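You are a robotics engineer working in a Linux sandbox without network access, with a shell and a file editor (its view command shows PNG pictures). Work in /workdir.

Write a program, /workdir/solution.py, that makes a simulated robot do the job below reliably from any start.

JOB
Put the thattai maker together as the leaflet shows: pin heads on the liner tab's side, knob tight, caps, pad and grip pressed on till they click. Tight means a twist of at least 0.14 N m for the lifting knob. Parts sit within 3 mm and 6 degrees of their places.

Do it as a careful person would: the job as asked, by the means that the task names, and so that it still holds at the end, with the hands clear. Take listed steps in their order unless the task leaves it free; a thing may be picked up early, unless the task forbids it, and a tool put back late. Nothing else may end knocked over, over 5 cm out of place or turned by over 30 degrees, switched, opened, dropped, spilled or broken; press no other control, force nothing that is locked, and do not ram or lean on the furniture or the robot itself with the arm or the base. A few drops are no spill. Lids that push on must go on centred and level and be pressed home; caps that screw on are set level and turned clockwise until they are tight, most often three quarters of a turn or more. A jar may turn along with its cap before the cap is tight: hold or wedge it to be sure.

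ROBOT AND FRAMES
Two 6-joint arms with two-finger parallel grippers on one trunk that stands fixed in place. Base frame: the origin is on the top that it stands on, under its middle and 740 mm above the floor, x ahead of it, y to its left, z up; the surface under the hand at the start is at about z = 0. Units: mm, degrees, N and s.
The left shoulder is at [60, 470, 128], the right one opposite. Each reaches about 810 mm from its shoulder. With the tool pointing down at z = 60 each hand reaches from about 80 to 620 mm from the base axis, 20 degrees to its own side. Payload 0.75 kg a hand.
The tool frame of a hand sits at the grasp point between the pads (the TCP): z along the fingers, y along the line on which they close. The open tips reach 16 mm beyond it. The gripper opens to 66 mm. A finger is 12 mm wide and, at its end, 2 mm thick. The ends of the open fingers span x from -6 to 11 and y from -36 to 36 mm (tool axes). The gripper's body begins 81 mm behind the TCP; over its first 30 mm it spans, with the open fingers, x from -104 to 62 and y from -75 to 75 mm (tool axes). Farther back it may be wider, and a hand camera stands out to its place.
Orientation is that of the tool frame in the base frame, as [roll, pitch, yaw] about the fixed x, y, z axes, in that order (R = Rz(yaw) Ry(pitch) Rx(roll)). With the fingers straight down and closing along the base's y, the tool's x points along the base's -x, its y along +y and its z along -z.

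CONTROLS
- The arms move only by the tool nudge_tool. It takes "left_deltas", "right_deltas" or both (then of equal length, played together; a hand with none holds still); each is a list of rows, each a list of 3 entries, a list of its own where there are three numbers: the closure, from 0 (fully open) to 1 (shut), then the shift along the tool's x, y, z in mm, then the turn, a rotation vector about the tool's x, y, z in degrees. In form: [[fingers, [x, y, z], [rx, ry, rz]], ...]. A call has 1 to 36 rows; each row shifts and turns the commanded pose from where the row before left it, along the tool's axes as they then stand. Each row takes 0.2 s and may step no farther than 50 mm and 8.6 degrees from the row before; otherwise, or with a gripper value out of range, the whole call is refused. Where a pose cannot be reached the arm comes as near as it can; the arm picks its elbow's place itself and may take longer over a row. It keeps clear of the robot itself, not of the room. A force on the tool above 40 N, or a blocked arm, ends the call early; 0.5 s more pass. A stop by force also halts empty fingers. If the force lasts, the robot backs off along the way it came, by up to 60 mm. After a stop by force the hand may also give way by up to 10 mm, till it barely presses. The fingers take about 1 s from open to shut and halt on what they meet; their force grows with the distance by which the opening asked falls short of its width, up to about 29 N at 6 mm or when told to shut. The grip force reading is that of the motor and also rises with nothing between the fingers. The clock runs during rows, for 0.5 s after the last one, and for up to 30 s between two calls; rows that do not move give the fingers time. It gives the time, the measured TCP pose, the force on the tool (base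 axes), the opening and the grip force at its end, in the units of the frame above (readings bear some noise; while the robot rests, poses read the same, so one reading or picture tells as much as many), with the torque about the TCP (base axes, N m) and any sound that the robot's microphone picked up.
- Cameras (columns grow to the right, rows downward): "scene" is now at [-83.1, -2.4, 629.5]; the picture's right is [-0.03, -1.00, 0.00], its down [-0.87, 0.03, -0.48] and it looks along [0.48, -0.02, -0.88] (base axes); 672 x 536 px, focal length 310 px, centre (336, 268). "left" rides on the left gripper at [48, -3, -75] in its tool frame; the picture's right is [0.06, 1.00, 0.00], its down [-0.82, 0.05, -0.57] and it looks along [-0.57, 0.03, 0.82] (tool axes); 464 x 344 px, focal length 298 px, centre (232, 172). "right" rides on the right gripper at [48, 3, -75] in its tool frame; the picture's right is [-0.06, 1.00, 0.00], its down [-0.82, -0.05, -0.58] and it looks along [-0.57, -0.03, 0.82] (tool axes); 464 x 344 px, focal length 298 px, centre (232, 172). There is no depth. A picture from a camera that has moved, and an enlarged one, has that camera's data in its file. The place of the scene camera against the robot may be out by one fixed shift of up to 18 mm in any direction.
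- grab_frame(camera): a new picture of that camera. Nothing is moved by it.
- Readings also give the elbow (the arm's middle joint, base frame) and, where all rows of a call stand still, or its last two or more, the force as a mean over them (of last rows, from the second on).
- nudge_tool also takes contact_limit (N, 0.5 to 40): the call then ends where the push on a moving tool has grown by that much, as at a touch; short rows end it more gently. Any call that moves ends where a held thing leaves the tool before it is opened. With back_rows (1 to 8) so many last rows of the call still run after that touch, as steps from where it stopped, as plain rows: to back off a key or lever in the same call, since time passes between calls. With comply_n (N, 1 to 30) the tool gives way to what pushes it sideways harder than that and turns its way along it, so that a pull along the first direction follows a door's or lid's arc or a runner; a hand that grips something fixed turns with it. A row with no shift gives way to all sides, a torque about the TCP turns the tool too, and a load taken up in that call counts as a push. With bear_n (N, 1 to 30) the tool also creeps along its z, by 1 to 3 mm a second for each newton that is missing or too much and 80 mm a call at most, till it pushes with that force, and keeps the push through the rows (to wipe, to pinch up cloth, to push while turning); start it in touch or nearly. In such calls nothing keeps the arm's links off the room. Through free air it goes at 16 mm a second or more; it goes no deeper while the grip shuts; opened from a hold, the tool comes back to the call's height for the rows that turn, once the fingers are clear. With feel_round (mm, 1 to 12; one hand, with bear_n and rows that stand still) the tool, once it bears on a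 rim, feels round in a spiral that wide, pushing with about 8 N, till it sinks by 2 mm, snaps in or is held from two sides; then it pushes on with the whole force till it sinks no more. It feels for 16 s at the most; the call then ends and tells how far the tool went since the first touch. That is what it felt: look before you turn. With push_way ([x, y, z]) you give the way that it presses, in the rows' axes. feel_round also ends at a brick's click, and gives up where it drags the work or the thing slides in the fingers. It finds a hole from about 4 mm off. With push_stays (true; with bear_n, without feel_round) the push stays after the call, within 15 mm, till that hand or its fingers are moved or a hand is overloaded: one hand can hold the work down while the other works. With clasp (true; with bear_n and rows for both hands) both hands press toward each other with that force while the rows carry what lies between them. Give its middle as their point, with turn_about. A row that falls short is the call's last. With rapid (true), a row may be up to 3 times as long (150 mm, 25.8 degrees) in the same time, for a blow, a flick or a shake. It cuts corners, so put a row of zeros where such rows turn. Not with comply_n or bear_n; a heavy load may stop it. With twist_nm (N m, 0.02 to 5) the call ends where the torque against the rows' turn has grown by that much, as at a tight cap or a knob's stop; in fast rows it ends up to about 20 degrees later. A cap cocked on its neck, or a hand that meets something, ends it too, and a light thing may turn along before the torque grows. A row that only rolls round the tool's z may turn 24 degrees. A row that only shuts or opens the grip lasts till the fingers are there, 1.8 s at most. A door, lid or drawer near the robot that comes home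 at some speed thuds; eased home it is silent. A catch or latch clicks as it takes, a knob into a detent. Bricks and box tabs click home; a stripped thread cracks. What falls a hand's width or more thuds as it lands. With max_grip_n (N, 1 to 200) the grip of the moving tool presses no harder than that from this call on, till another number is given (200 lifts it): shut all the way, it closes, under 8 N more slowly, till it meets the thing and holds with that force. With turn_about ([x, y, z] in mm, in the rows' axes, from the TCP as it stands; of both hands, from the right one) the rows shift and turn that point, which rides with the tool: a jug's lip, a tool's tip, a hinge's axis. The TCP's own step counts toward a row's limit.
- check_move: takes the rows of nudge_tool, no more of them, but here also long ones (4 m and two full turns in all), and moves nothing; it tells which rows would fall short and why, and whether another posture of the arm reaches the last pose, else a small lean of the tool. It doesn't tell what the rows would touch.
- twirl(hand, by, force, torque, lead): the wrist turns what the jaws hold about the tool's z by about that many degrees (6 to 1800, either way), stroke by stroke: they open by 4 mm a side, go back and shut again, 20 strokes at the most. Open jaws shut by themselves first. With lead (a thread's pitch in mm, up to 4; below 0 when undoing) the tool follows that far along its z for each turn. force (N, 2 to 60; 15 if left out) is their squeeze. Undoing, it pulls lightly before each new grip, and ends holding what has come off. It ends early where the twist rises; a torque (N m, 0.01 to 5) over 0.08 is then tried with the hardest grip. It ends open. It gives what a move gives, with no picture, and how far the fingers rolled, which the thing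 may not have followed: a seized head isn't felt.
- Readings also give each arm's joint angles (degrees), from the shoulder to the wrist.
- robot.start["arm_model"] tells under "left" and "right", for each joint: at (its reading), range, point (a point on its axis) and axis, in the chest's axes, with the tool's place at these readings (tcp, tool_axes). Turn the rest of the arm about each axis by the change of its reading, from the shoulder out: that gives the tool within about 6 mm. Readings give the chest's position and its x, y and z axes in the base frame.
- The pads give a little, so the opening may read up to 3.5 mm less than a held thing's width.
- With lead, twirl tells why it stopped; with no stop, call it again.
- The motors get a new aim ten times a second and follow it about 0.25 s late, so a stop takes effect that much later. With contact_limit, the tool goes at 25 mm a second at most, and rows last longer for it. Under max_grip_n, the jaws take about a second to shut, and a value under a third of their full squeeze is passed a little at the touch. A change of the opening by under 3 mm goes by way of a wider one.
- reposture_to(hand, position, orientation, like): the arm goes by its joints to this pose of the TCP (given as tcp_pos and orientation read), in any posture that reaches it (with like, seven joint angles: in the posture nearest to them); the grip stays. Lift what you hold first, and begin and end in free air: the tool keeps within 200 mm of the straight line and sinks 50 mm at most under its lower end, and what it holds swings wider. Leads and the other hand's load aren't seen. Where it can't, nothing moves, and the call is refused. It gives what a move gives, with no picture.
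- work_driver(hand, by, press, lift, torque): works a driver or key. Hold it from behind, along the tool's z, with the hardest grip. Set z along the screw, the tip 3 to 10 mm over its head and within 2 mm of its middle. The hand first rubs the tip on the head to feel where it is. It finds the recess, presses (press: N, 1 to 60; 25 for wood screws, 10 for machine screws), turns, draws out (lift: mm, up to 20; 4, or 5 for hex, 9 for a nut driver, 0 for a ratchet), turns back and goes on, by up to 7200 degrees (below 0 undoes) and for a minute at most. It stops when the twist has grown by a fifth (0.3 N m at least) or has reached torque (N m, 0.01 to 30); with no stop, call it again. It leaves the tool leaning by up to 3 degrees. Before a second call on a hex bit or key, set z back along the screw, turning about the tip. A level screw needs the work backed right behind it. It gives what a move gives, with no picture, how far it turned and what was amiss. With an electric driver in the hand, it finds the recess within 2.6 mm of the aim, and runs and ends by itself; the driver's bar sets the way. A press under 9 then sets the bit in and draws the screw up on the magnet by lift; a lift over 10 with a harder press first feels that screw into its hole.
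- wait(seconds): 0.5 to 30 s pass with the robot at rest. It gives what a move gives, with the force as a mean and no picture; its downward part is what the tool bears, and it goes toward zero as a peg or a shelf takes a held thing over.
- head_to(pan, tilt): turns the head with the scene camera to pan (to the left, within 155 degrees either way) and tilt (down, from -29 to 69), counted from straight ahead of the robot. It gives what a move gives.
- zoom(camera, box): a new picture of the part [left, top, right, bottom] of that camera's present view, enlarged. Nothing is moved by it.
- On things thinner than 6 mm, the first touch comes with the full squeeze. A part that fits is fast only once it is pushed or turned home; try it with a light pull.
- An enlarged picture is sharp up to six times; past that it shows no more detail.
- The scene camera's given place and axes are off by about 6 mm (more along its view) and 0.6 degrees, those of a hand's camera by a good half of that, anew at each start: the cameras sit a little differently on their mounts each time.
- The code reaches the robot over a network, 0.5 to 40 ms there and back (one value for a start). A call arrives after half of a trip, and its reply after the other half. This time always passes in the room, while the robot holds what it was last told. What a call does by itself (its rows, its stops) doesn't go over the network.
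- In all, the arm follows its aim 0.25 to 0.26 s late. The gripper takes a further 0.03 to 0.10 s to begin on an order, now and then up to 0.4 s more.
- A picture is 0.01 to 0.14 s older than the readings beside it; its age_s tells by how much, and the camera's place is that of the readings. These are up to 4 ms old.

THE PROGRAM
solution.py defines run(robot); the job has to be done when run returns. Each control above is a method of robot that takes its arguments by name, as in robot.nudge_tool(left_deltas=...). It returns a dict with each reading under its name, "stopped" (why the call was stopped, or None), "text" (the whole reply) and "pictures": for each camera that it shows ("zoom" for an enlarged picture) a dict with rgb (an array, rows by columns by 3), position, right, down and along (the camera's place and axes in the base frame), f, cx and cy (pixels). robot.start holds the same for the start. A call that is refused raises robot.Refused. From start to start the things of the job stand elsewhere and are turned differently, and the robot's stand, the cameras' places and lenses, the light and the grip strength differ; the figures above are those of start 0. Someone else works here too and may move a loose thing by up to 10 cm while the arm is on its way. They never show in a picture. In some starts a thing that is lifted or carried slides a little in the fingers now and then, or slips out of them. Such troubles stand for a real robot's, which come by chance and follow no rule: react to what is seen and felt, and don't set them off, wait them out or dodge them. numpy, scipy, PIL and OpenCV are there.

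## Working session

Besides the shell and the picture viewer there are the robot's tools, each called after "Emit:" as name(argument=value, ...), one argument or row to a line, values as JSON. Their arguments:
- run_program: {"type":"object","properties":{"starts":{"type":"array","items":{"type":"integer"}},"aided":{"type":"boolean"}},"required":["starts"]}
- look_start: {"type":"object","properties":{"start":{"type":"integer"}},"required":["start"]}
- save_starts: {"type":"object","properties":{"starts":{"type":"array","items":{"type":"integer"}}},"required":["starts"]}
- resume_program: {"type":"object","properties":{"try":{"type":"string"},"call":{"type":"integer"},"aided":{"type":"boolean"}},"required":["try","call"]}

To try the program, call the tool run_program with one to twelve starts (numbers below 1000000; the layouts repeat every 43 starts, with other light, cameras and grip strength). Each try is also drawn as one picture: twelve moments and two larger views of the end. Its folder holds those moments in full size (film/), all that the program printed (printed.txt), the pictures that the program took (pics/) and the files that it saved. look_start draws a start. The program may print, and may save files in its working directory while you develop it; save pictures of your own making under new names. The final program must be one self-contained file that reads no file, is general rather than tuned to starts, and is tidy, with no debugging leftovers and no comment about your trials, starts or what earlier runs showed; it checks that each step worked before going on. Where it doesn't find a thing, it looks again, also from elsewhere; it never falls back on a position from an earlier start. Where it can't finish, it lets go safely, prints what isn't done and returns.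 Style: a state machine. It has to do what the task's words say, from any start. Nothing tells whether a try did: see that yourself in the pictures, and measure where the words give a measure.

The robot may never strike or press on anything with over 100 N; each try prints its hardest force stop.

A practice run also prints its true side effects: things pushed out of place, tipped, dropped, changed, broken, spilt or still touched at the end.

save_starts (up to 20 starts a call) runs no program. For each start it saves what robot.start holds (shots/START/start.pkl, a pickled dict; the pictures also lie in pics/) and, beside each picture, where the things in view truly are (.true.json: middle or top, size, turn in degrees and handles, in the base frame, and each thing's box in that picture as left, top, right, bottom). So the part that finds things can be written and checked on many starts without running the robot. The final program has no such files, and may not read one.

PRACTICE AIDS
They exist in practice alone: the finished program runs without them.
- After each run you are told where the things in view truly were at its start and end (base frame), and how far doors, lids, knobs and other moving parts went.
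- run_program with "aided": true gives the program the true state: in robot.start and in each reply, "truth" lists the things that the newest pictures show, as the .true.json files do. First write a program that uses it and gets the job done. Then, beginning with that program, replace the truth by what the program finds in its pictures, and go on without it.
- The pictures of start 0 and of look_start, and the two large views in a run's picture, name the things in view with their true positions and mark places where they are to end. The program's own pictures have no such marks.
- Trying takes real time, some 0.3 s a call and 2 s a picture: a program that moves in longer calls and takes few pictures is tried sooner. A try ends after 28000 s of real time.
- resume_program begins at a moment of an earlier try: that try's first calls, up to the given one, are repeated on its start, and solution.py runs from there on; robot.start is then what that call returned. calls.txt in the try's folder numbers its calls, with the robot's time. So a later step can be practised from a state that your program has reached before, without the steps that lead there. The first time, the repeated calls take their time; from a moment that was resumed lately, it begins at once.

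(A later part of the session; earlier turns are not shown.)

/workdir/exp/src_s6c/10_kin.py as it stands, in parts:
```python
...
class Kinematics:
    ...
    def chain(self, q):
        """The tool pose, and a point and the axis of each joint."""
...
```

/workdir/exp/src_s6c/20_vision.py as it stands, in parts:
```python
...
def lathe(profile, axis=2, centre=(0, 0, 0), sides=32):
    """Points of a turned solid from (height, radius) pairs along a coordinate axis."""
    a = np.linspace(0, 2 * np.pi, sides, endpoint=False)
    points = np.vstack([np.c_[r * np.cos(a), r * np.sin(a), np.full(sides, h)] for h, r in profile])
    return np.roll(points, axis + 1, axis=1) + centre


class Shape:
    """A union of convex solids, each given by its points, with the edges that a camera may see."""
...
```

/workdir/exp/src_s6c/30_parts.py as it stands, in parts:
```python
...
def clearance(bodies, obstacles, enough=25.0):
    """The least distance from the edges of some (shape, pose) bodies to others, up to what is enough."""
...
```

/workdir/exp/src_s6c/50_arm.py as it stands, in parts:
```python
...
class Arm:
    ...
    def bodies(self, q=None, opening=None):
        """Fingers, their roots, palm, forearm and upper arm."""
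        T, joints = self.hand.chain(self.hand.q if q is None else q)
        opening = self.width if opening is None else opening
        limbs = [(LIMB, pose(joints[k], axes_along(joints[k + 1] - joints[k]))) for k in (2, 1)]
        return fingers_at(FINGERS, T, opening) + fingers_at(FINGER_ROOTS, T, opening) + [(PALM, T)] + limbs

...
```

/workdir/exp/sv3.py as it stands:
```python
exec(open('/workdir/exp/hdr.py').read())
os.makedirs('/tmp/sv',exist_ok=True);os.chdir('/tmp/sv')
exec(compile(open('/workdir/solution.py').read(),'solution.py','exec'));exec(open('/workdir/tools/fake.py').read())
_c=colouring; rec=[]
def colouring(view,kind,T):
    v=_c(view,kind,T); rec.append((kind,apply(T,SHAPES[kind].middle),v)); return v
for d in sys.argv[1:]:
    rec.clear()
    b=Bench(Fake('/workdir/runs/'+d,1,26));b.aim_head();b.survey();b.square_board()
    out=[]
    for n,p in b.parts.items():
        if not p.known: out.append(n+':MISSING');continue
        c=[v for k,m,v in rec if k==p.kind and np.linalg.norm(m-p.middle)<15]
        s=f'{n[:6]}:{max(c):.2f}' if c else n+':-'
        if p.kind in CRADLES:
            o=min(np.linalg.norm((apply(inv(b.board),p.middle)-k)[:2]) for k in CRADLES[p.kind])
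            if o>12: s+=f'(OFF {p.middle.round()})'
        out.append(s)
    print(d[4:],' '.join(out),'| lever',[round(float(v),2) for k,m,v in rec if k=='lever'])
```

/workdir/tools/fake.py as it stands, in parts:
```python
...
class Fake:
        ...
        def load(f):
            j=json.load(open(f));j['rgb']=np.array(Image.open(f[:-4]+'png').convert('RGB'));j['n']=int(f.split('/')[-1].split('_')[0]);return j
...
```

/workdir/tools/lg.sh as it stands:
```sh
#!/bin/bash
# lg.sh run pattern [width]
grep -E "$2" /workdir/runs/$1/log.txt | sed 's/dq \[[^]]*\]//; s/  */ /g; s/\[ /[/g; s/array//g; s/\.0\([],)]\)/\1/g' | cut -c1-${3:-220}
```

View /workdir/pics/m.png

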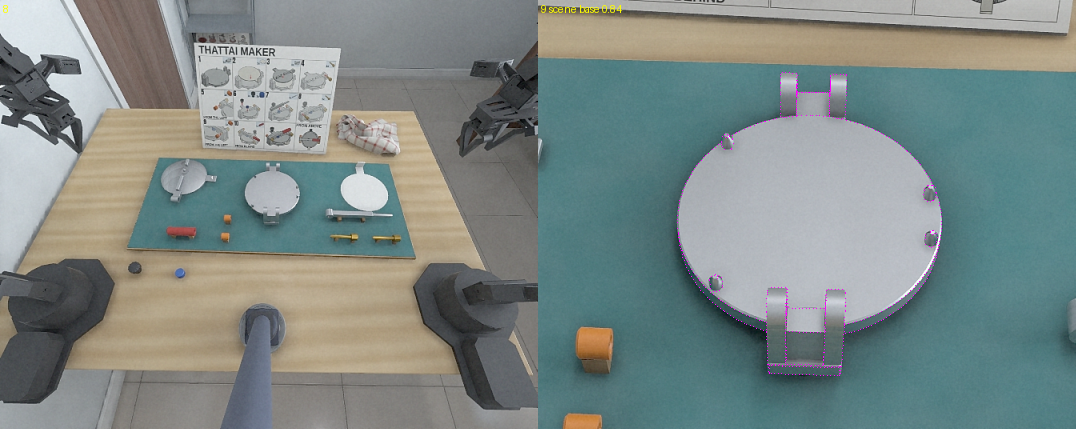

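```bash
cd /workdir; cat src/90_job.py
```

```text
# ---------------------------------------------------------------- the job

class Step:
    """One line of the leaflet. A part goes to its place on a host in a direction, with its lead point first.
    It is lined up at the first of the stops, in mm short of the seat, and looked at again at each of the others.
    The state `finish` follows; a `pin` has to be held meanwhile, and a pin goes `through` the part of another step."""

    def __init__(self, parts, name, host, place, direction, stops, finish, lead=(0, 0, 0), pin=None, through=None):
        self.name, self.part, self.host, self.pin = name, parts[name], parts[host], parts.get(pin)
        self.place, self.direction, self.stops, self.finish, self.lead, self.through = place, direction, stops, finish, lead, through
        self.bearers = [through.part] if through else [self.host] if host != "base" else []
        self.threaded, self.fast, self.done, self.setbacks, self.relaid = False, False, False, 0, 0

    @property
    def way(self):
        return self.host.T[:3, :3] @ self.direction

    def seat(self, short=0.0):
        return shifted(self.host.T @ self.place, -self.way * short)

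    def miss(self, short=0.0):
        return apply(self.seat(short), self.lead) - apply(self.part.T, self.lead)

    def misfit(self):
        """How far the part's lead point is short of its seat and beside its way, and the part's angle from its seat."""
        T, seat = self.part.T, self.seat()
        angle = angle_between(T[:3, 2], seat[:3, 2]) if self.part.kind in TURNED else gap(T, seat)[1]
        return self.miss() @ self.way, np.linalg.norm(np.cross(self.miss(), self.way)), angle

    def engaged(self):
        short, beside, angle = self.misfit()
        return self.part.known and -8 < short < self.stops[0] - 2 and beside < 12 and angle < 20

    def caught(self):
        """Whether the part can no longer be drawn back."""
        return self.fast or (self.threaded and self.engaged())

    def lined_up(self, allowance):
        """Whether the part lies true on its way; the lever's eye has to come close enough for the pin's tip to find it."""
        _, beside, angle = self.misfit()
        across = abs(self.miss() @ self.host.T[:3, 1]) if self.part.kind == "lever" else 0.0
        return max(beside - 1.5, across - 0.9) < 0.35 * allowance and angle < 3 + allowance

    def home(self, allowance=0.0):
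        short, beside, angle = self.misfit()
        return np.hypot(short, beside) < allowance + (3.5 if self.fast else 2.4) and angle < 5 + allowance

    def finished(self):
        return (self.fast or self.finish == "release") and self.home()


def leaflet(parts):
    step = functools.partial(Step, parts)

    def hinge(which, axis, leaf):
        """A leaf goes into its fork, a pin through both from the liner tab's side, and a cap onto the pin's tip."""
        head, tip = (pose(axis + side * FORK_HALF, axes_along(side)) for side in (EX, -EX))
        return [leaf, step(which + " pin", "base", head, -EX, (60, 47, 36, 15, 0), "release", -EZ * PIN_SHAFT, through=leaf),
                step(which + " cap", "base", tip, EX, (18, 5), "back_up", pin=which + " pin")]

    return [step("liner", "base", pose(EZ * BASE_TOP), -EZ, (18, 0), "release"),
            *hinge("low", LOW_HINGE, step("plate", "base", pose(LOW_HINGE - KNUCKLE), -EZ, (24, 13, 0), "release", KNUCKLE)),
            step("knob", "plate", pose(KNOB_SEAT + EZ), -EZ, (14, 4.5), "screw"),
            step("pad", "plate", pose(PAD_SEAT), -EZ, (14, 4), "press"),
            *hinge("high", HIGH_HINGE, step("lever", "base", pose(HIGH_HINGE - EZ * 1.2), -EZ, (28, 15, 0), "release")),
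            step("grip", "lever", pose(EY * ROD_START, axes_along(EY)), -EY, (62, 47, 26, 6), "back_up", pin="high pin")]


class Job(Stager):
    """The state machine. Each state is a method that gives the name of the next; a setback leads to `recover`."""

    PATIENCE = 7
    LOOKOUTS = ((280, 140, 90), (280, 300, -60), (330, 300, -130), (400, 120, 150), (200, 260, 0), (330, 260, 180), (400, 60, 20))
    TIGHT = 0.27  # N m as read, of which the wrist's own friction takes up to 0.08

    def __init__(self, robot):
        super().__init__(Link(robot))
        self.steps = leaflet(self.parts)
        self.step, self.arm, self.backer, self.calibrated = self.steps[0], None, None, []

    def run(self):
        state = "take_stock"
        while state not in ("done", "give_up"):
            try:
                state = getattr(self, state)()
            except Exception as setback:
                print(f"{self.step.name}: {setback}")
                self.step.setbacks += 1
                state = "give_up" if self.step.setbacks > self.PATIENCE else "choose" if isinstance(setback, Misjudged) else "recover"
        getattr(self, state)()

    # ---- what the states share

    @property
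    def part(self):
        return self.step.part

    @property
    def host(self):
        return self.step.host

    def inspect(self, short=0.0):
        """Looks at the part and its host with every camera that is near; gives how well the part was seen."""
        watched = [self.base, *self.step.bearers, self.part]
        focus = (apply(self.step.seat(short), self.step.lead) + apply(self.step.seat(short), self.part.shape.middle)) / 2
        cameras = [self.head] + [arm.camera for arm in self.arms if not self.parked(arm)]
        fits = [self.look(camera, focus, 35 + 0.7 * self.part.shape.radius, watched) for camera in cameras]
        seen = [max((fit.score for fit in column if fit and fit.count > 15), default=0.0) for column in zip(*fits)]
        if seen[0] < self.SEEN:
            self.base.lose()
            raise Setback("the base is not where it was")
        return seen[-1]

    def touched(self):
        """The work may have shifted under a hand."""
        self.base.loosen(spread_of((1.5, 1.5, 0), (0, 0, 1)))
        for part in self.step.bearers:
            part.loosen(spread_of(0.4, (0.3, 0.3, 0.5)))
        if self.arm.load:
            self.check_hold(self.arm)
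            self.jostle(self.arm, 0.5)

    def clicked(self):
        """Whether the part has snapped home and not popped off again."""
        for sound in self.robot.sounds:
            if sound in ("snap", "click", "pop") and self.part.kind in ("cap", "pad", "grip"):
                self.step.fast = sound != "pop"
        self.robot.sounds.clear()
        return self.step.fast

    def fittings(self, holds):
        """Adds to each (cost, arm, grasp) what it takes to bring the part to its seat with it."""
        leave = -self.step.way * (self.step.stops[0] + 8)
        return [(cost + self.easiest(arm, self.part, grasp, self.step.seat(), leave)[0], arm, grasp) for cost, arm, grasp in holds
                if not (self.step.pin and arm is self.right)]

    def advance(self, stop, sway, extra):
        """Moves the held part along its way to a stop, circling by `sway` to find the opening, and aims an extra shift past it."""
        arm, start = self.arm, self.step.misfit()[0]
        shares = np.linspace(0, 1, max(int(abs(start - stop) / 1.5), 24 if sway else 3) + 1)[1:]
        sideways = axes_along(self.step.way)[:, :2] if self.part.kind in TURNED else self.host.T[:3, :2] * (1, 0.3)
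        circles = [sway * np.sin(np.pi * s) ** 0.5 * sideways @ (np.cos(6 * np.pi * s), np.sin(6 * np.pi * s)) for s in shares]
        poses = [self.tool_for(arm, shifted(self.step.seat(start + (stop - start) * s), circle + extra * s)) for s, circle in zip(shares, circles)]
        arm.follow(arm.joints_along(line(arm.T, poses[0], 1.5) + poses[1:]), free=False)
        self.touched()
        self.inspect(stop)

    def find_at_seat(self, camera):
        """A part that has left the fingers may have stayed on its way in."""
        part, trials = self.part, []
        view = camera.view(apply(self.step.seat(self.step.stops[0] / 2), part.shape.middle), part.shape.radius + 40)
        for short in np.arange(0, self.step.stops[0] - 5, 6.0) if view else ():
            part.put(self.host, self.step.seat(short), (1, 1, 4), 2, pose(self.step.seat(short)[:3, 3], axes_along(self.step.way)))
            fit = self.match(camera, view.coarse(part.middle, DETAIL.get(part.kind, np.inf)), [part], part, 0.3)[1]
            if fit and fit.count > 25 and fit.score > self.SURE and colouring(view, part.kind, fit.motion @ part.T) > 0.12:
                trials.append((-fit.score, fit.motion @ part.T))
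        part.lose()
        if trials:
            part.put(self.host, cheapest(trials)[1], 2, 3)

    def ease_off(self):
        if self.backer:
            play({arm: arm.leaning(self.step.way * sense) for arm, sense in ((self.arm, 1), (self.backer, -1))})

    def dismiss_backer(self):
        arm, self.backer = self.backer, None
        if arm:
            self.let_go(arm, None, -self.base.T[:3, 0])
            arm.move(shifted(arm.T, self.base.T[:3, :3] @ vec(35, 0, 25)), step=6.0)

    # ---- the states

    def take_stock(self):
        for arm in self.arms:
            self.park(arm)
        if self.board is None:
            self.aim_head()
        for step in self.steps:
            if step.done:
                step.part.put(step.host, step.seat(), 0.8, 1.0)
        if self.host.known and not self.part.known:
            self.find_at_seat(self.head)
        self.survey()
        for arm in self.arms:
            if arm not in self.calibrated:
                self.find_mount(arm)
                self.calibrate(arm)
                self.calibrated.append(arm)
        self.square_board()
        return "choose"

    def choose(self):
        undone = [step for step in self.steps if not step.done]
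        if not undone:
            return "review"
        self.step = undone[0]
        if self.arm and self.arm.load:
            if self.host.known and self.arm.load is self.part:
                return "present"
            self.put_aside(self.arm)
        if not (self.host.known and self.part.known):
            return "search"
        self.step.fast = self.step.fast and self.step.engaged()
        if self.step.finished():
            self.part.put(self.host, self.part.T, 1.0, 1.5)
            self.step.done = True
            return "choose"
        if self.site_cost(self.base.T) > (1 if self.step is self.steps[0] else 1.5):
            return "place_base"
        return "fetch"

    def search(self):
        """Looks for what is lost with the hands' cameras, from place after place."""
        for (x, y, facing), arm in itertools.product(self.LOOKOUTS, self.arms):
            m = arm.kinematics.mirror
            target = pose((x, -m * y, 190 + 15 * (self.step.setbacks % 3)), hand_axes(m * facing))
            if self.strain(arm, target) < 1:
                self.park(self.other(arm))
                self.travel(arm, target)
                arm.jaws(FULL_OPENING)
                self.look(arm.camera, bearings=True)
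                if self.host.known and not self.part.known:
                    self.find_at_seat(arm.camera)
                self.survey(arm.camera)
                if self.host.known and self.part.known:
                    return "choose"
        self.step.setbacks += 2
        raise Setback(f"the {self.part.kind if self.host.known else self.host.kind} is not found")

    def place_base(self):
        self.arm = None
        self.slide_base()
        self.step.setbacks += 0.5
        return "take_stock" if self.step.setbacks <= self.PATIENCE else "give_up"

    def fetch(self):
        choice = cheapest(self.fittings(self.holds(self.part, GRASPS[self.part.kind])))
        if choice is None or choice[0] > 4:
            return "regrasp"
        _, self.arm, grasp = choice
        self.park(self.other(self.arm))
        self.pick(self.arm, self.part, grasp)
        if self.step.engaged():
            self.watch(self.arm, apply(self.part.T, self.step.lead), self.tool_for(self.arm, self.step.seat()))
            return "insert"
        self.lift(self.arm)
        return "present"

    def regrasp(self):
        """Lays the part down so that it can be taken as the step needs it; a part on its head goes by way of its side."""
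        part, self.arm = self.part, None
        fittings = [option for option in self.fittings((grasp.cost, arm, grasp) for arm in self.arms for grasp in GRASPS[part.kind])
                    if option[0] < np.inf]
        if not fittings:
            return "place_base"
        ready = [(cost + min(c + self.easiest(arm, part, grasp, T)[0] for c, arm, grasp in fittings), T)
                 for cost, T in self.layouts(part, LOOKS[part.kind][3][0])]
        if not self.relay(part, ready, 2.0 + 2 * self.step.relaid):
            turning = [waist_grasp(part.kind, lean, 3.5) for lean in (52.5, 142.5)] if part.kind in TURNED else []
            halfway = [(cost + self.easiest(arm, part, grasp, T)[0], T)
                       for cost, T in self.layouts(part, 90) for arm in self.arms for grasp in turning]
            overturned = list(self.layouts(part, 180)) if part.kind in TURNED else []
            if not any(self.relay(part, layouts) for layouts in (halfway, ready, overturned)):
                self.peer_at(part)
                raise Misjudged(f"no hand can take the {part.kind} as it lies")
        self.step.relaid += 1
        return "fetch" if self.step.relaid <= self.PATIENCE else "give_up"

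    def present(self):
        """Carries the part to just before its seat and lines it up there by sight."""
        arm, standoff, self.step.threaded = self.arm, self.step.stops[0], False
        leave = -self.step.way * (standoff + 8)
        seat = self.easiest(arm, self.part, arm.grasp, self.step.seat(), leave)[1]
        if seat is None:
            self.put_aside(arm)
            return "place_base"
        tool = seat @ arm.grasp.tool
        if self.step.finish == "screw":
            tool = tool @ pose(rotation=rot(EZ * (-140 - arm.kinematics.mirror * arm.joints_along([tool])[0][5])))
        self.travel(arm, shifted(tool, leave + EZ * 8))
        self.check_hold(arm)
        self.jostle(arm)
        self.touched()
        self.watch(arm, apply(self.step.seat(standoff), self.step.lead), tool)
        for each in self.arms:
            self.look(each.camera, bearings=True)
        for attempt in range(6):
            self.check_hold(arm)
            if self.inspect(standoff) < self.SEEN:
                self.put_aside(arm)
                raise Setback(f"the {self.part.kind} has turned in the fingers")
            short, beside, angle = self.step.misfit()
            if attempt and abs(short - standoff) < 2.5 and beside < 1.8 and angle < 1.2:
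                break
            arm.settle(self.tool_for(arm, self.step.seat(standoff)), 1.2, 4.0)
        return "insert"

    def insert(self):
        for stop in self.step.stops[1:]:
            if stop and self.step.misfit()[0] < stop:
                continue
            extra = self.step.way * (0 if stop else 1.2)
            for sway in (0.0, 0.8, 1.5, 2.3):
                self.advance(stop, sway, extra)
                lined_up = stop > self.step.stops[-1] or self.step.lined_up(sway)
                if self.clicked() or (self.step.misfit()[0] < stop + (2.5 if stop else 1.5) and lined_up):
                    break
                miss = self.step.miss(stop)
                extra = 0.7 * extra + unit(miss) * min(np.linalg.norm(miss), 3.0)
            else:
                raise Setback(f"the {self.part.kind} does not go in")
        return self.step.finish

    def back_up(self):
        """The other hand holds the hinge pin by its head against the coming push."""
        arm, pin = self.other(self.arm), self.step.pin
        pin.loosen(spread_of((0, 0, 2), 0))
        self.look(arm.camera, pin.middle, 55, [pin])
        worker = self.arm.bodies(self.arm.joints_along([self.tool_for(self.arm, self.step.seat())])[0])
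        leave, options = self.base.T[:3, :3] @ vec(35, 0, 25), []
        for cost, each, grasp in self.holds(pin, [waist_grasp("pin", lean, 5) for lean in range(25, 60, 5)], leave):
            if each is arm:
                apart = clearance(arm.bodies(arm.hand.readings_for(pin.T @ grasp.tool)), worker, 30.0)
                options.append((cost + (30 - apart) / 8 if apart > 10 else np.inf, grasp))
        if not cheapest(options):
            raise Setback("there is no room to hold the pin")
        self.backer, arm.grasp = arm, cheapest(options)[1]
        self.pinch(arm, pin, arm.grasp, leave)
        if abs(arm.width - arm.grasp.width) > 4:
            raise Setback("the pin's head is not between the fingers")
        return "press"

    def press(self):
        """Pushes a little harder each time, till the part clicks."""
        for force in (2, 3, 4, 5, 6, 7, 8, 10, 12, 14):
            if self.clicked():
                return "straighten" if self.part.kind == "grip" else "release"
            plans = {self.arm: self.arm.leaning(self.step.way * force, True)}
            if self.backer:
                plans[self.backer] = self.backer.leaning(-self.step.way * force, self.part.kind == "cap")
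            play(plans)
        raise Setback(f"the {self.part.kind} does not click")

    def straighten(self):
        """The lever has play on its pin; the hand on the grip swings it over the middle of the pad."""
        self.ease_off()
        for _ in range(4):
            self.touched()
            self.inspect()
            aside = apply(inv(self.base.T), self.part.middle)[0]
            if abs(aside) < 1.5:
                break
            self.arm.move(shifted(self.arm.T, -aside * self.base.T[:3, 0]), step=1.5, free=False)
        return "release"

    def screw(self):
        """Turns the knob down stroke by stroke, slowly where the thread may end, till the twist is enough."""
        arm, m = self.arm, self.arm.kinematics.mirror
        left = 360 * min(self.step.misfit()[0], THREAD_LENGTH) / PITCH
        self.step.threaded = True
        while left > -720:
            while m * arm.hand.q[5] < 145:
                before = m * arm.hand.q[5]
                if left > 290:
                    free = arm.roll(min(150 - before, left - 280), 7.0, twist_nm=0.12)
                else:
                    free = arm.roll(min(150 - before, 10), 2.0, twist_nm=0.12)
                left -= m * arm.hand.q[5] - before
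                if (not free or arm.torque > 0.12) and self.tighten():
                    return "release"
            self.regrip(max(left, 0) * PITCH / 360)
        raise Setback("the knob does not take its thread")

    def tighten(self):
        """Turns on by small steps while the twist rises; tells whether it came to be enough."""
        twists = [self.arm.torque]
        for _ in range(40):
            self.arm.roll(1.2, 0.6)
            twists = twists[-2:] + [self.arm.torque]
            if len(twists) == 3 and not 0.1 < np.mean(twists) < self.TIGHT:
                break
        self.step.fast = np.mean(twists) >= self.TIGHT
        return self.step.fast

    def regrip(self, short):
        """Lets go, turns the wrist back and takes the knob again, which stands so far short of its seat."""
        arm, knob = self.arm, self.part
        self.let_go(arm, self.host)
        arm.roll(-150 - arm.kinematics.mirror * arm.hand.q[5], 7.0)
        self.touched()
        knob.put(self.host, self.step.seat(short), (0.2, 0.2, 0.7), 0.3)
        if self.inspect(short) < self.SEEN or not self.step.engaged():
            knob.lose()
            raise Setback("the knob has come off its stud")
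        T = spun(self.step.seat(short), arm.grasp.tool, arm.T[:3, :3])
        arm.settle(T @ arm.grasp.tool, 1.0, 2.0)
        arm.jaws(0)
        knob.put(arm.hand, T, 0.7, 1.0)
        arm.load = knob
        self.check_hold(arm)

    def release(self):
        arm = self.arm
        self.ease_off()
        self.let_go(arm, self.host, self.step.way)
        self.dismiss_backer()
        self.park(self.other(arm))
        arm.move(shifted(arm.T, LIFT * 0.6 - arm.T[:3, 2] * 20), step=6.0)
        return "verify"

    def verify(self):
        self.arm.jaws(FULL_OPENING)
        self.touched()
        if self.inspect() < self.SEEN:
            self.part.lose()
            raise Setback(f"the {self.part.kind} is not seen in its place")
        self.clicked()
        if not self.step.finished():
            raise Setback(f"the {self.part.kind} is not home")
        self.step.done = True
        return "choose"

    def recover(self):
        """Frees the hands from the work, then takes stock."""
        self.ease_off()
        self.dismiss_backer()
        for arm in self.arms:
            self.check_hold(arm)
            if arm.load is self.part and self.step.engaged() and not self.step.caught():
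                arm.move(shifted(arm.T, -self.step.way * (self.step.stops[0] + 4 - self.step.misfit()[0])), step=2.0, free=False)
            elif arm.load is self.base or (arm.load is self.part and self.step.caught()) or (arm.closure == 1 and not arm.load):
                self.let_go(arm, self.world if arm.load is self.base else self.host)
            elif arm.load and (arm is not self.arm or arm.load is not self.part):
                self.put_aside(arm)
        if self.step.through and not self.step.engaged():
            self.step.through.done = self.step.through.home(-0.7)
        return "take_stock"

    def review(self):
        """A last look, with the hands clear, at the parts that can come off; they hold all others captive."""
        for arm in self.arms:
            self.park(arm)
        for self.step in [step for step in self.steps if step.fast]:
            self.part.loosen(spread_of(0.7, 0.7))
            fit = self.look(self.head, self.part.middle, self.part.shape.radius + 45, [self.base, self.part])[1]
            if fit and fit.count > 40 and (fit.score < self.SEEN - 0.1 or not self.step.home(2.0)):
                self.step.done = False
                self.part.lose()
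                raise Setback(f"the {self.part.kind} has left its place")
        return "done"

    def done(self):
        print("The thattai maker is put together.")

    def give_up(self):
        for arm in self.arms:
            try:
                self.dismiss_backer()
                if arm.load and not self.step.engaged() and arm.load is not self.base:
                    self.put_aside(arm)
                arm.jaws(FULL_OPENING)
                arm.load = None
                self.park(arm)
            except Setback as setback:
                print(setback)
        print("Not done:", ", ".join(step.name for step in self.steps if not step.done))


def run(robot):
    Job(robot).run()
```

```bash
cd /workdir && tools/lg.sh 039_start346 'SETBACK|=====|LAYOUT|PINCH|LAID' 200 | tail -32
```

```text
[609 859s] LAYOUT 18 8 None 0s
[781 859s] LAYOUT 18 256 0.07 1s
[792 897s] PINCH left pad [102.2 321.9 7. ] tilt 180 hd 72 w 21.3 q [91. 8. 136. -10. 73. -8.] tilt 38 off [0.2 0.2 1. ]
[806 924s] LAID [369. 231. 23.] [0.7 0.7 0. ]
[806 924s] ===== fetch pad
[806 924s] ===== regrasp pad
[832 924s] LAYOUT 64 8 0.14 2s
[843 951s] PINCH left pad [372.8 237.3 22.2] tilt 90 hd 45 w 21.1 q [19. 26. 102. 34. 75. 48.] tilt 38 off [0.1 0.3 -0.4]
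[851 970s] SETBACK pad regrasp the left arm was held up @ relay lay_down settle
[851 970s] ===== recover pad
[860 970s] LAYOUT 1 8 0.06 0s
[866 976s] SETBACK pad recover the left arm was held up @ put_aside lay_down settle
[866 976s] ===== recover pad
[875 976s] LAYOUT 1 8 0.06 0s
[881 982s] SETBACK pad recover the left arm was held up @ put_aside lay_down settle
[881 982s] ===== recover pad
[890 982s] LAYOUT 1 8 0.06 0s
[896 988s] SETBACK pad recover the left arm was held up @ put_aside lay_down settle
[896 988s] ===== recover pad
[905 988s] LAYOUT 1 8 0.06 0s
[911 993s] SETBACK pad recover the left arm was held up @ put_aside lay_down settle
[911 993s] ===== recover pad
[920 993s] LAYOUT 1 8 0.06 0s
[921 995s] SETBACK pad recover the left arm was stopped on its way @ put_aside lay_down travel
[921 995s] ===== recover pad
[930 995s] LAYOUT 1 8 0.06 0s
[936 1001s] SETBACK pad recover the left arm was held up @ put_aside lay_down settle
[936 1001s] ===== recover pad
[945 1001s] LAYOUT 1 8 0.06 0s
[951 1007s] SETBACK pad recover the left arm was held up @ put_aside lay_down settle
[951 1007s] ===== give_up pad
[960 1007s] LAYOUT 1 8 0.06 0s
```

```bash
cd /workdir && tools/seg.sh 039_start346 843 867 'mv|>>|obs' 260 | head -40; grep -n "def settle" -A22 src/50_arm.py; grep -n "def follow" -A20 src/50_arm.py; python3 tools/show.py 039_start346 847 848 849 864 -c 2 -s 0.8 >/dev/null 2>&1
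```

```text
844 mv l 8 [379.5 245.1 73.2] err [-1.17 0.28 -0.64] w 21.1 
846 mv l 45 [193. -103.3 60.4] err [1.77 1.06 -1.03] w 21.1 
847 obs left all 0.77 n512 [0.54 -0.75 0.05 0.39 -0.1 -0.03] a0.9 0.2s
848 obs left pad 0.85 n110 [0.47 -0.15 -0.3 -0. 0.12 0.03] a0.3 0.1s
849 obs scene pad none
850 >> nudge_tool stopped= None left hand out of reach, approached as far as the arm can: row 1 (row 1: the arm would meet the robot's body; short by 5.0 mm and 1.0 degrees)
850 mv l 5 [192.7 -102.7 60.8] err [1.38 1.91 22.71] w 21.1 STOP
851 mv l 1 [192.9 -102.8 61.3] err [0.4 -0. 0.8] w 21.1 
861 mv l 1 [191.5 -105.5 63.8] err [0.23 -1.11 2.35] w 21.1 
862 obs left all 0.78 n538 [0.12 -0.02 -0.09 0.2 0. 0.18] a0.6 0.2s
863 obs left pad 0.86 n110 [0.15 -0.04 -0.03 -0.03 -0.01 0.07] a0.1 0.1s
864 obs scene pad none
865 >> nudge_tool stopped= None left hand out of reach, approached as far as the arm can: row 3 (row 3: the arm would meet the robot's body; short by 5.0 mm and 0.0 degrees)
865 mv l 6 [191.4 -106.1 62.3] err [0.09 -1.59 24.16] w 21.1 STOP
866 mv l 1 [191.7 -106.8 64.9] err [0.3 -1.3 1.] w 21.1 
189:    def settle(self, target, within=0.6, step=8.0):
190-        """Moves to a pose in free air and makes up for what the arm fell short by; it backs off if something is in the way."""
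191-        start = self.T
192-        for attempt in range(4):
193-            distance, angle = gap(self.T, target)
194-            if distance < within and angle < within:
195-                break
196-            leads = self.leads.copy()
197-            arrived = self.move(target, step=step)
198-            if not arrived or gap(self.T, target)[0] > (max(7, 0.8 * distance) if attempt else 13):
199-                self.leads = leads if arrived else self.leads
200-                self.move(start, step=step)
201-                raise Setback(f"the {self.side} arm was held up")
202-
203-    def jaws(self, opening):
204-        closure = float(np.clip(1 - opening / FULL_OPENING, 0, 1))
205-        if closure != self.closure or abs(self.width - opening) > 4:
206-            self.closure = closure
207-            play({self: [self.command] * 2})
165:    def follow(self, path, free=True):
166-        """Goes through joint readings, then slackens so that nothing creeps. In free air it learns the leads."""
167-        start = self.hand.q
168-        before = ([start] + path)[-2]
169-        last = np.abs(path[-1] - before).max()
170-        path = path[:-1] + [path[-1] + (before - path[-1]) * rest / last for rest in (1.0, 0.45, 0.15) if rest < 0.7 * last] + path[-1:]
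171-        senses = [np.clip((q - before) * min(len(path), 8) / 0.08, -1, 1) for before, q in zip([start] + path, path)]
172-        stages = [(start, senses[0])] + list(zip(path, senses)) + [(path[-1], senses[-1])] * 2 + [(path[-1], np.zeros(6))]
173-        arrived = play({self: [self.command_for(q, sense) for q, sense in stages]})
174-        self.unsettle(0.007 + 0.004 * min(10, np.abs(path[-1] - start).max()), 0.22, 0.07)
175-        if arrived and free:
176-            self.learn(path[-1], senses[-1])
177-        return arrived
178-
179-    def joints_along(self, poses):
180-        path = [self.hand.readings_for(T, 3.0) for T in poses]
181-        if any(q is None for q in path):
182-            raise Setback(f"the {self.side} arm does not reach")
183-        return path
184-
185-    def move(self, target, step=10.0, free=True):
```

View /workdir/pics/m.png

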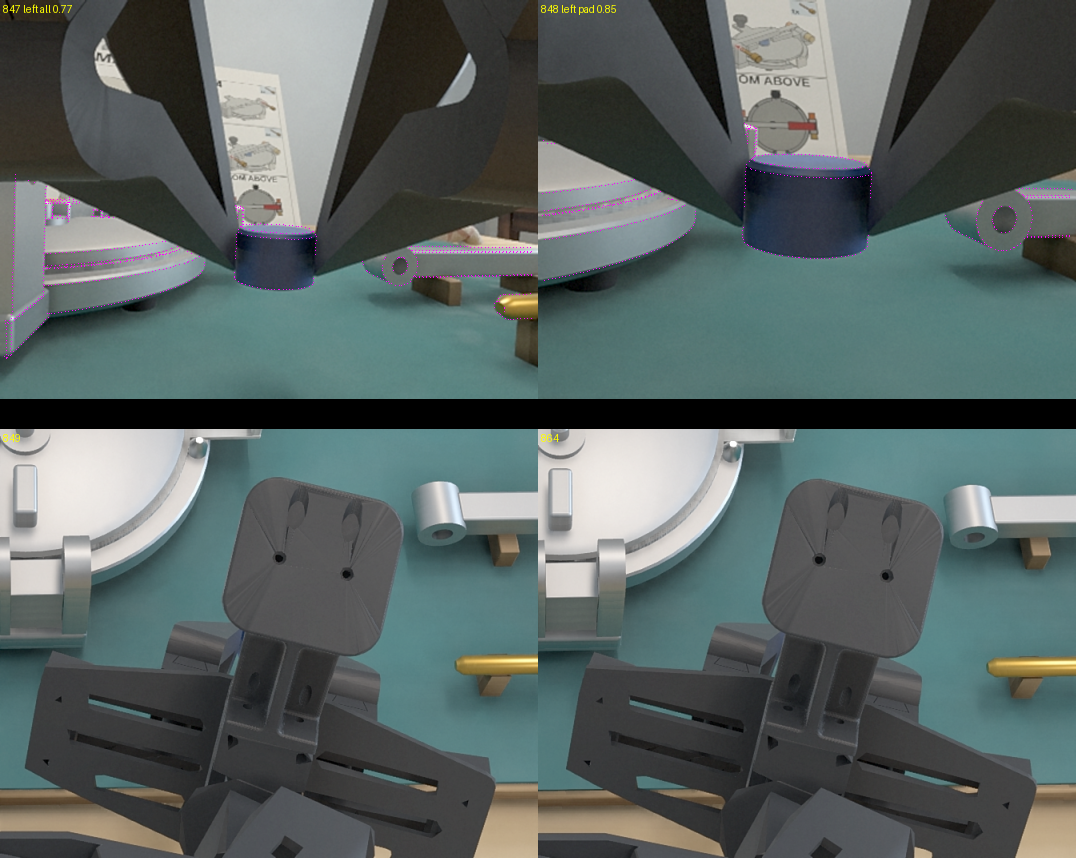

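```bash
cd /workdir && cat src/70_moves.py; sed -n '/^FIXTURES/,/^$/p' src/30_parts.py; sed -n '852,860p' runs/039_start346/calls.txt | cut -c1-150; tools/seg.sh 039_start346 851 861 '.' 200 | head
```

```text
# ---------------------------------------------------------------- getting about

def joint_line(start, end):
    """Joint waypoints, eased in and out."""
    count = int(np.ceil(max(np.abs(end - start)[:3].sum() / 4.0, np.abs(end - start).max() / 5.0, 1)))
    shares = np.arange(1, count + 1) / count
    return [start + (end - start) * (s - 0.6 * np.sin(2 * np.pi * s) / (2 * np.pi)) for s in shares]


class Mover(Bench):
    def floor(self):
        return [(TABLE, np.eye(4))] + ([] if self.board is None else [(BOARD, self.board)])

    def obstacles(self, ignore=()):
        things = [part.body for part in self.resting() if part not in ignore] + [(s, self.trunk.T) for s in (FIXTURES, WALL)]
        return things + ([] if self.board is None else [self.leaflet])

    def room(self, arm, q, opening=None):
        """The clearance of an arm and its load in a posture, up to 25 mm."""
        if arm.hand.wall_gap(q) < 0:
            return arm.hand.wall_gap(q)
        bodies, T = arm.bodies(q, opening), arm.hand.chain(q)[0]
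        hand = bodies[:5] + ([(arm.load.shape, T @ arm.load.local)] if arm.load else [])
        return min(clearance(hand, self.obstacles() + self.floor()), clearance(hand + bodies[5:], self.other(arm).bodies()))

    def crowding(self, T, opening, ignore):
        """How hemmed in a hand is at a tool pose: 0 with room to spare, infinite where it does not fit."""
        fingers, body = fingers_at(FINGERS, T, opening), fingers_at(FINGER_ROOTS, T, opening) + [(PALM, T)]
        if clearance(fingers, self.floor()) < -0.5:
            return np.inf
        things = self.obstacles(ignore)
        ease = min(clearance(fingers, things, 10.0) / 10, (clearance(body, things + self.floor(), 24.0) - 4) / 20)
        beside_board = 1 - clearance(fingers, [(BOARD, self.board)], 10.0) / 10 if T[2, 3] < TIP_Z + BOARD_TOP - 2 else 0.0
        return 1.6 * (1 - ease) ** 2 + 4 * beside_board ** 2 if ease > 0 else np.inf

    def strain(self, arm, T):
        """How awkward a tool pose is for an arm: 0 at ease, infinite out of reach."""
        q = arm.hand.readings_for(T)
        if q is None or arm.hand.wall_gap(q) < 3:
            return np.inf
        margins = np.minimum(q - JOINT_RANGE[:, 0], JOINT_RANGE[:, 1] - q)
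        return float((np.maximum(0, 1 - margins / 20) ** 2).sum())

    def near_body(self, T):
        return clearance([(PALM, T)], [(FIXTURES, self.trunk.T)], 75.0) < 75

    def barred(self, arm, T):
        """Whether the robot, with the fingers as they now stand, would refuse a tool pose as too near its own body."""
        q = arm.hand.readings_for(T)
        if q is None:
            return True
        step = inv(arm.command) @ arm.command_for(q, np.zeros(6))
        rows = {arm.side + "_deltas": [[arm.closure, step[:3, 3].tolist(), rotvec(step).tolist()]]}
        return "no clear posture" in self.robot.check_move(**rows)["text"]

    def cramp(self, arm, T, opening):
        """A cost for a tool pose near the arm's own shoulder: 0 with room to spare, infinite where it is barred."""
        if not self.near_body(T):
            return 0.0
        if not arm.load:
            arm.jaws(opening)
        inward = unit((arm.hand.chain(arm.hand.q)[1][0] - T[:3, 3]) * (1, 1, 0))
        return next((cost for margin, cost in ((10, 0.0), (5, 0.7), (0, 2.0)) if not self.barred(arm, shifted(T, inward * margin))), np.inf)

    def climb(self, arm, T, height):
        """Joint readings straight up from a tool pose toward a height, as far as the arm can."""
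        readings = [arm.hand.readings_for(U) for U in line(T, shifted(T, EZ * (height - T[2, 3])))] if height > T[2, 3] + 5 else []
        return list(itertools.takewhile(lambda q: q is not None and arm.hand.wall_gap(q) > 0, readings))

    def route(self, arm, target):
        """A clear way to a tool pose through the joints, over the top or by the middle of the bench if need be; or None."""
        start, goal = arm.hand.q, arm.hand.readings_for(target, 2.0)
        if goal is None:
            return None
        first, last = self.room(arm, start), self.room(arm, goal)
        if last < 1:
            return None
        low = min(arm.T[2, 3], target[2, 3])
        for wanted, height in itertools.product((18.0, 8.0), low + vec(0, 40, 80, 130, 190)):
            up, down = [start] + self.climb(arm, arm.T, height), self.climb(arm, target, height)[::-1] + [goal]
            via = (up[-1] + down[0]) / 2
            via[1:3] = max(via[1] - 20, -12), min(via[2] + 12, 125)
            detours = [joint_line(up[-1], q) + joint_line(q, down[0]) for q in (via, via + vec(20, 0, 0, 0, 0, 0))]
            for middle in (joint_line(up[-1], down[0]), *detours):
                path = up[1:] + middle + down[1:]
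                gone = np.cumsum(np.abs(np.diff([start] + path, axis=0)) @ (2, 2, 2, 0.5, 1, 0.3))
                needed = np.minimum(wanted, np.minimum(max(first, -20) + 0.4 * gone, last + 0.4 * (gone[-1] - gone)) - 3)
                if all(self.room(arm, q) >= least for q, least in zip(path, needed)):
                    return path
        return None

    def travel(self, arm, target):
        path = self.route(arm, target)
        if path is None and not self.parked(self.other(arm)):
            self.park(self.other(arm))
            path = self.route(arm, target)
        if path is None:
            raise Setback(f"there is no clear way for the {arm.side} arm")
        if not arm.follow(path):
            raise Setback(f"the {arm.side} arm was stopped on its way")

    def parking(self, arm):
        m = arm.kinematics.mirror
        return pose((330, -15 - 435 * m, 250), hand_axes(20 * m))

    def parked(self, arm):
        return gap(arm.T, self.parking(arm))[0] < 40

    def park(self, arm):
        if not self.parked(arm):
            path = self.route(arm, self.parking(arm))
            if path is None or not arm.follow(path):
                raise Setback(f"the {arm.side} arm cannot get out of the way")

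    def look(self, camera, centre=None, radius=None, parts=(), bearings=False):
        """Takes a picture and fits the given parts, each with what it carries; gives their fits.
        With bearings, the camera first finds itself from all that lies in view."""
        view = camera.view(centre, radius)
        if view is None:
            return [None] * len(parts)
        if bearings:
            self.observe(camera, view, self.resting(), self.world, 0.6)
        return [self.observe(camera, view, self.family(part), part) for part in parts]

    def calibrate(self, arm):
        """Learns an arm's joint errors by looking at the parts from a few sides."""
        m, good = arm.kinematics.mirror, 0
        for x, y, facing, lean in ((-20, 170, 90, 0), (-60, 150, 20, -10), (40, 190, 150, 0), (-60, 260, 70, 15), (0, 110, 110, -10)):
            target = pose(apply(self.board, (x, -m * y, 170)), hand_axes(m * facing, lean))
            if good < 3 and self.strain(arm, target) < 1:
                self.travel(arm, target)
                view = arm.camera.view()
                fits = [self.observe(arm.camera, view, self.resting(), self.world, slack) for slack in (2.0, 0.6)]
                good += bool(fits[1] and fits[1].score > 0.55)
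        self.park(arm)
        if good < 2:
            raise Setback(f"the {arm.side} hand's camera does not find the parts")
FIXTURES = Shape([lathe([(0, 52), (40, 52)], sides=12), np.vstack([lathe([(0, 28)], 2, at, 8) for at in ((0, 0, 0), (-120, 0, 480))])]
                 + [lathe([(0, r), (top, r)], 2, (60, y, 0), 12) for y in (-470, 470) for r, top in ((102, 22), (68, 90), (55, 150))])
WALL_Y = 577.0
WALL = Shape([box((-300, 900), (WALL_Y, 800), (-100, 900))])

852 970.3 s check_move
853 970.4 s check_move
854 970.4 s check_move
855 970.5 s check_move
856 970.5 s check_move
857 970.5 s check_move
858 970.6 s check_move
859 970.6 s check_move
860 970.6 s check_move
851 mv l 1 [192.9 -102.8 61.3] err [0.4 -0. 0.8] w 21.1 
851 SETBACK pad regrasp the left arm was held up @ relay lay_down settle
851 ===== recover pad
860 LAYOUT 1 8 0.06 0s
861 mv l 1 [191.5 -105.5 63.8] err [0.23 -1.11 2.35] w 21.1 
```

```bash
cd /workdir && sed -n '/^FINGERS/,/^FIXTURES/p' src/30_parts.py | cut -c1-220; grep -n "def bodies" -A10 src/50_arm.py; cat > /tmp/t.py <<'E'
import pickle
M=pickle.load(open('/workdir/runs/039_start346/moves.pkl','rb'))
print(type(M),len(M));print(M[-3])
E
python3 /tmp/t.py | cut -c1-700; grep -n "moves" dev/*.py | cut -c1-260
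```

```text
FINGERS = [Shape([FINGER * (1, side, 1)]) for side in (1, -1)]
FINGER_ROOTS = [Shape([box((-28, 28), (side * 6, side * 36), (-80, -46), 5)]) for side in (1, -1)]
PALM = Shape([box((-22, 26), (-75, 75), (-108, -80)), box((-26, 26), (-34, 34), (-215, -108)),
              box((24, 62), (-12, 12), (-94, -70), 5), box((-70, -26), (-14, 14), (-142, -112)),
              np.array([(x, y, z) for x, z in ((-104, -93), (-63, -112), (-77, -143), (-119, -123)) for y in (-24, 24)], float)])
LIMB = Shape([lathe([(-25, 36), (325, 36)], sides=8)])
FIXTURES = Shape([lathe([(0, 52), (40, 52)], sides=12), np.vstack([lathe([(0, 28)], 2, at, 8) for at in ((0, 0, 0), (-120, 0, 480))])]
113:    def bodies(self, q=None, opening=None):
114-        """Fingers, their roots, palm, forearm and upper arm."""
115-        T, joints = self.hand.chain(self.hand.q if q is None else q)
116-        opening = self.width if opening is None else opening
117-        limbs = [(LIMB, pose(joints[k], axes_along(joints[k + 1] - joints[k]))) for k in (2, 1)]
118-        return fingers_at(FINGERS, T, opening) + fingers_at(FINGER_ROOTS, T, opening) + [(PALM, T)] + limbs
119-
120-    def restart(self):
121-        """After a stop, the command begins anew about where the arm stands."""
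122-        self.command = self.kinematics.forward(self.hand.q)
123-        self.leads[6:] = self.lead_spread[6:] = self.lead_spread.T[6:] = 0
<class 'dict'> 13
dev/log.py:48:    with open('moves.pkl','ab') as f:Traceback (most recent call last):
  File "/tmp/t.py", line 3, in <module>
    print(type(M),len(M));print(M[-3])
                                ~^^^^
KeyError: -3
```

```bash
cd /workdir && sed -n 44,52p dev/log.py | cut -c1-330; cat > exp/pole.py <<'E'
import pickle,glob,re
def loadall(f):
    with open(f,'rb') as h:
        while True:
            try: yield pickle.load(h)
            except EOFError: return
POLE=Shape([np.vstack([lathe([(0, 28)], 2, at, 8) for at in ((0, 0, 0), (-120, 0, 480))]),lathe([(0, 52), (40, 52)], sides=12)])
rows=[]
for f in sorted(glob.glob('/workdir/runs/03[2-9]*/moves.pkl')):
    for m in loadall(f):
        arm=J.left if m['side']=='left' else J.right
        q=m['path'][-1] if 'path' in m else m['goal']
        T=arm.hand.chain(q)[0]
        if T[0,3]<260 and abs(T[1,3])<260:
            B=arm.bodies(q,30)
            c=[clearance([b],[(POLE,np.eye(4))],120.) for b in B[4:6]]
            if min(c)<45: rows.append((min(c),f.split('/')[-2],m['side'],T[:3,3].round(),np.round(c)))
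rows.sort(key=lambda r:r[0]);seen=set()
for r in rows:
    k=(r[1],round(r[0]/8))
    if k not in seen: seen.add(k);print(*r[1:])
E
python3 exp/dry.py 20 exp/pole.py 2>&1 | tail -30
```

```text
_follow=Arm.follow
_play=play
def play(plans,**o):
    pre={a:(a.hand.q,a.command,_ST['clock']) for a in plans};ok=_play(plans,**o)
    with open('moves.pkl','ab') as f:
        for a,c in plans.items(): pickle.dump(dict(n=_ST['n'],side=a.side,q0=pre[a][0],t0=pre[a][2],t1=_ST['clock'],cmd=[pre[a][1]]+list(c),q=a.hand.q,ok=ok,load=a.load and a.load.kind,weight=a.weight,goal=_ST.pop('goal',None),closure=a.closure,leads=a.leads.copy()),f)
    return ok
def follow(self,path,free=True,**k):
    _ST['goal']=(path,free)
Traceback (most recent call last):
  File "/workdir/exp/dry.py", line 59, in <module>
    J=Job(F);survey(J);[J.park(a) for a in J.arms];exec(open('/workdir/'+sys.argv[2]).read());sys.exit()
                                                   ~~~~^^^^^^^^^^^^^^^^^^^^^^^^^^^^^^^^^^^^^^
  File "<string>", line 13, in <module>
  File "/workdir/solution.py", line 597, in chain
    T, points, _ = self.kinematics.chain(q + self.error_at(q))
                                             ~~~~~~~~~~~~~^^^
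  File "/workdir/solution.py", line 593, in error_at
    return self.errors[:6] + self.errors[6:] * self.kinship(q)
                                               ~~~~~~~~~~~~^^^
  File "/workdir/solution.py", line 590, in kinship
    return np.exp(-0.5 * (((q - self.anchor) * (1, 1, 1, 0.7, 0.7, 0.4) / self.DRIFT_RANGE) ** 2).sum())
                            ~~^~~~~~~~~~~~~
ValueError: setting an array element with a sequence. The requested array has an inhomogeneous shape after 1 dimensions. The detected shape was (2,) + inhomogeneous part.
```

```bash
cd /workdir && sed -i "s/q=m\['path'\].*/q=m['q']/" exp/pole.py && python3 exp/dry.py 20 exp/pole.py 2>&1 | tail -30
```

```text
039_start346 left [ 180. -101.   62.] [27. 15.]
035_start314 left [119.   1. 119.] [23. 47.]
039_start362 left [141.  -6.  34.] [ 28. 120.]
039_start362 left [141.  -7.  39.] [ 28. 120.]
032_start297 left [122.  29. 106.] [29. 58.]
032_start278 left [120.  44. 104.] [34. 67.]
039_start360 left [113.  44. 111.] [35. 74.]
032_start295 left [131.  10. 108.] [35. 60.]
039_start362 left [141.  -8.  79.] [ 37. 120.]
035_start325 left [133.  14. 110.] [37. 54.]
039_start350 left [137.  12. 108.] [40. 59.]
034_start235 left [127.  46. 102.] [41. 71.]
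034_start278 left [ 93.  61. 159.] [41. 78.]
032_start235 left [129.  43. 103.] [43. 72.]
035_start329 left [137.   1. 107.] [43. 56.]
```

```bash
cd /workdir && cat tools/ed.py | head -30; grep -n "^def clearance" -A16 src/*.py | cut -c1-190; grep -n "def hides" -A12 src/20_vision.py | cut -c1-190
```

```text
def sub(path, old, new, count=1):
    s=open(path).read()
    assert old in s, (path, old[:60])
    open(path,'w').write(s.replace(old,new,count))
def between(path, a, b, new):
    s=open(path).read()
    i=s.index(a); j=s.index(b,i) if b else len(s)
    open(path,'w').write(s[:i]+new+s[j:])
KIN,VIS,PAR,BEL,ARM,BEN,MOV,HAN,STA,JOB=['/workdir/src/'+n+'.py' for n in '10_kin 20_vision 30_parts 40_belief 50_arm 60_bench 70_moves 80_handling 85_staging 90_job'.split()]
src/30_parts.py:106:def clearance(bodies, obstacles, enough=25.0):
src/30_parts.py-107-    """The least distance from the edges of some (shape, pose) bodies to others, up to what is enough."""
src/30_parts.py-108-    least = enough
src/30_parts.py-109-    for shape, T in bodies:
src/30_parts.py-110-        for other, U in obstacles:
src/30_parts.py-111-            if np.linalg.norm(apply(T, shape.middle) - apply(U, other.middle)) < shape.radius + other.radius + least:
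src/30_parts.py-112-                V = inv(U) @ T
src/30_parts.py-113-                least = min(least, other.distance(apply(V, shape.skeleton), enough).min())
src/30_parts.py-114-                if other.radius < 2 * shape.radius:
src/30_parts.py-115-                    least = min(least, shape.distance(apply(inv(V), other.skeleton), enough).min())
src/30_parts.py-116-    return least
50:    def hides(self, points, eye, margin):
51-        """Which points the shape, grown by a margin, hides from the eye."""
52-        hidden = np.zeros(len(points), bool)
53-        rays = points - eye
54-        lengths = (rays ** 2).sum(1)
55-        for planes, middle, radius in self.solids:
56-            nearest = np.clip(rays @ (middle - eye) / lengths, 0, 1)[:, None] * rays + eye - middle
57-            near = np.flatnonzero(~hidden & ((nearest ** 2).sum(1) < (radius + 2 * abs(margin)) ** 2))
58-            if len(near):
59-                slope = rays[near] @ planes[:, :3].T + 1e-9
60-                crossing = (margin - planes @ np.r_[eye, 1]) / slope
61-                enter = np.where(slope < 0, crossing, 0).max(1).clip(0, None)
62-                leave = np.where(slope > 0, crossing, 1).min(1).clip(None, 1)
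```

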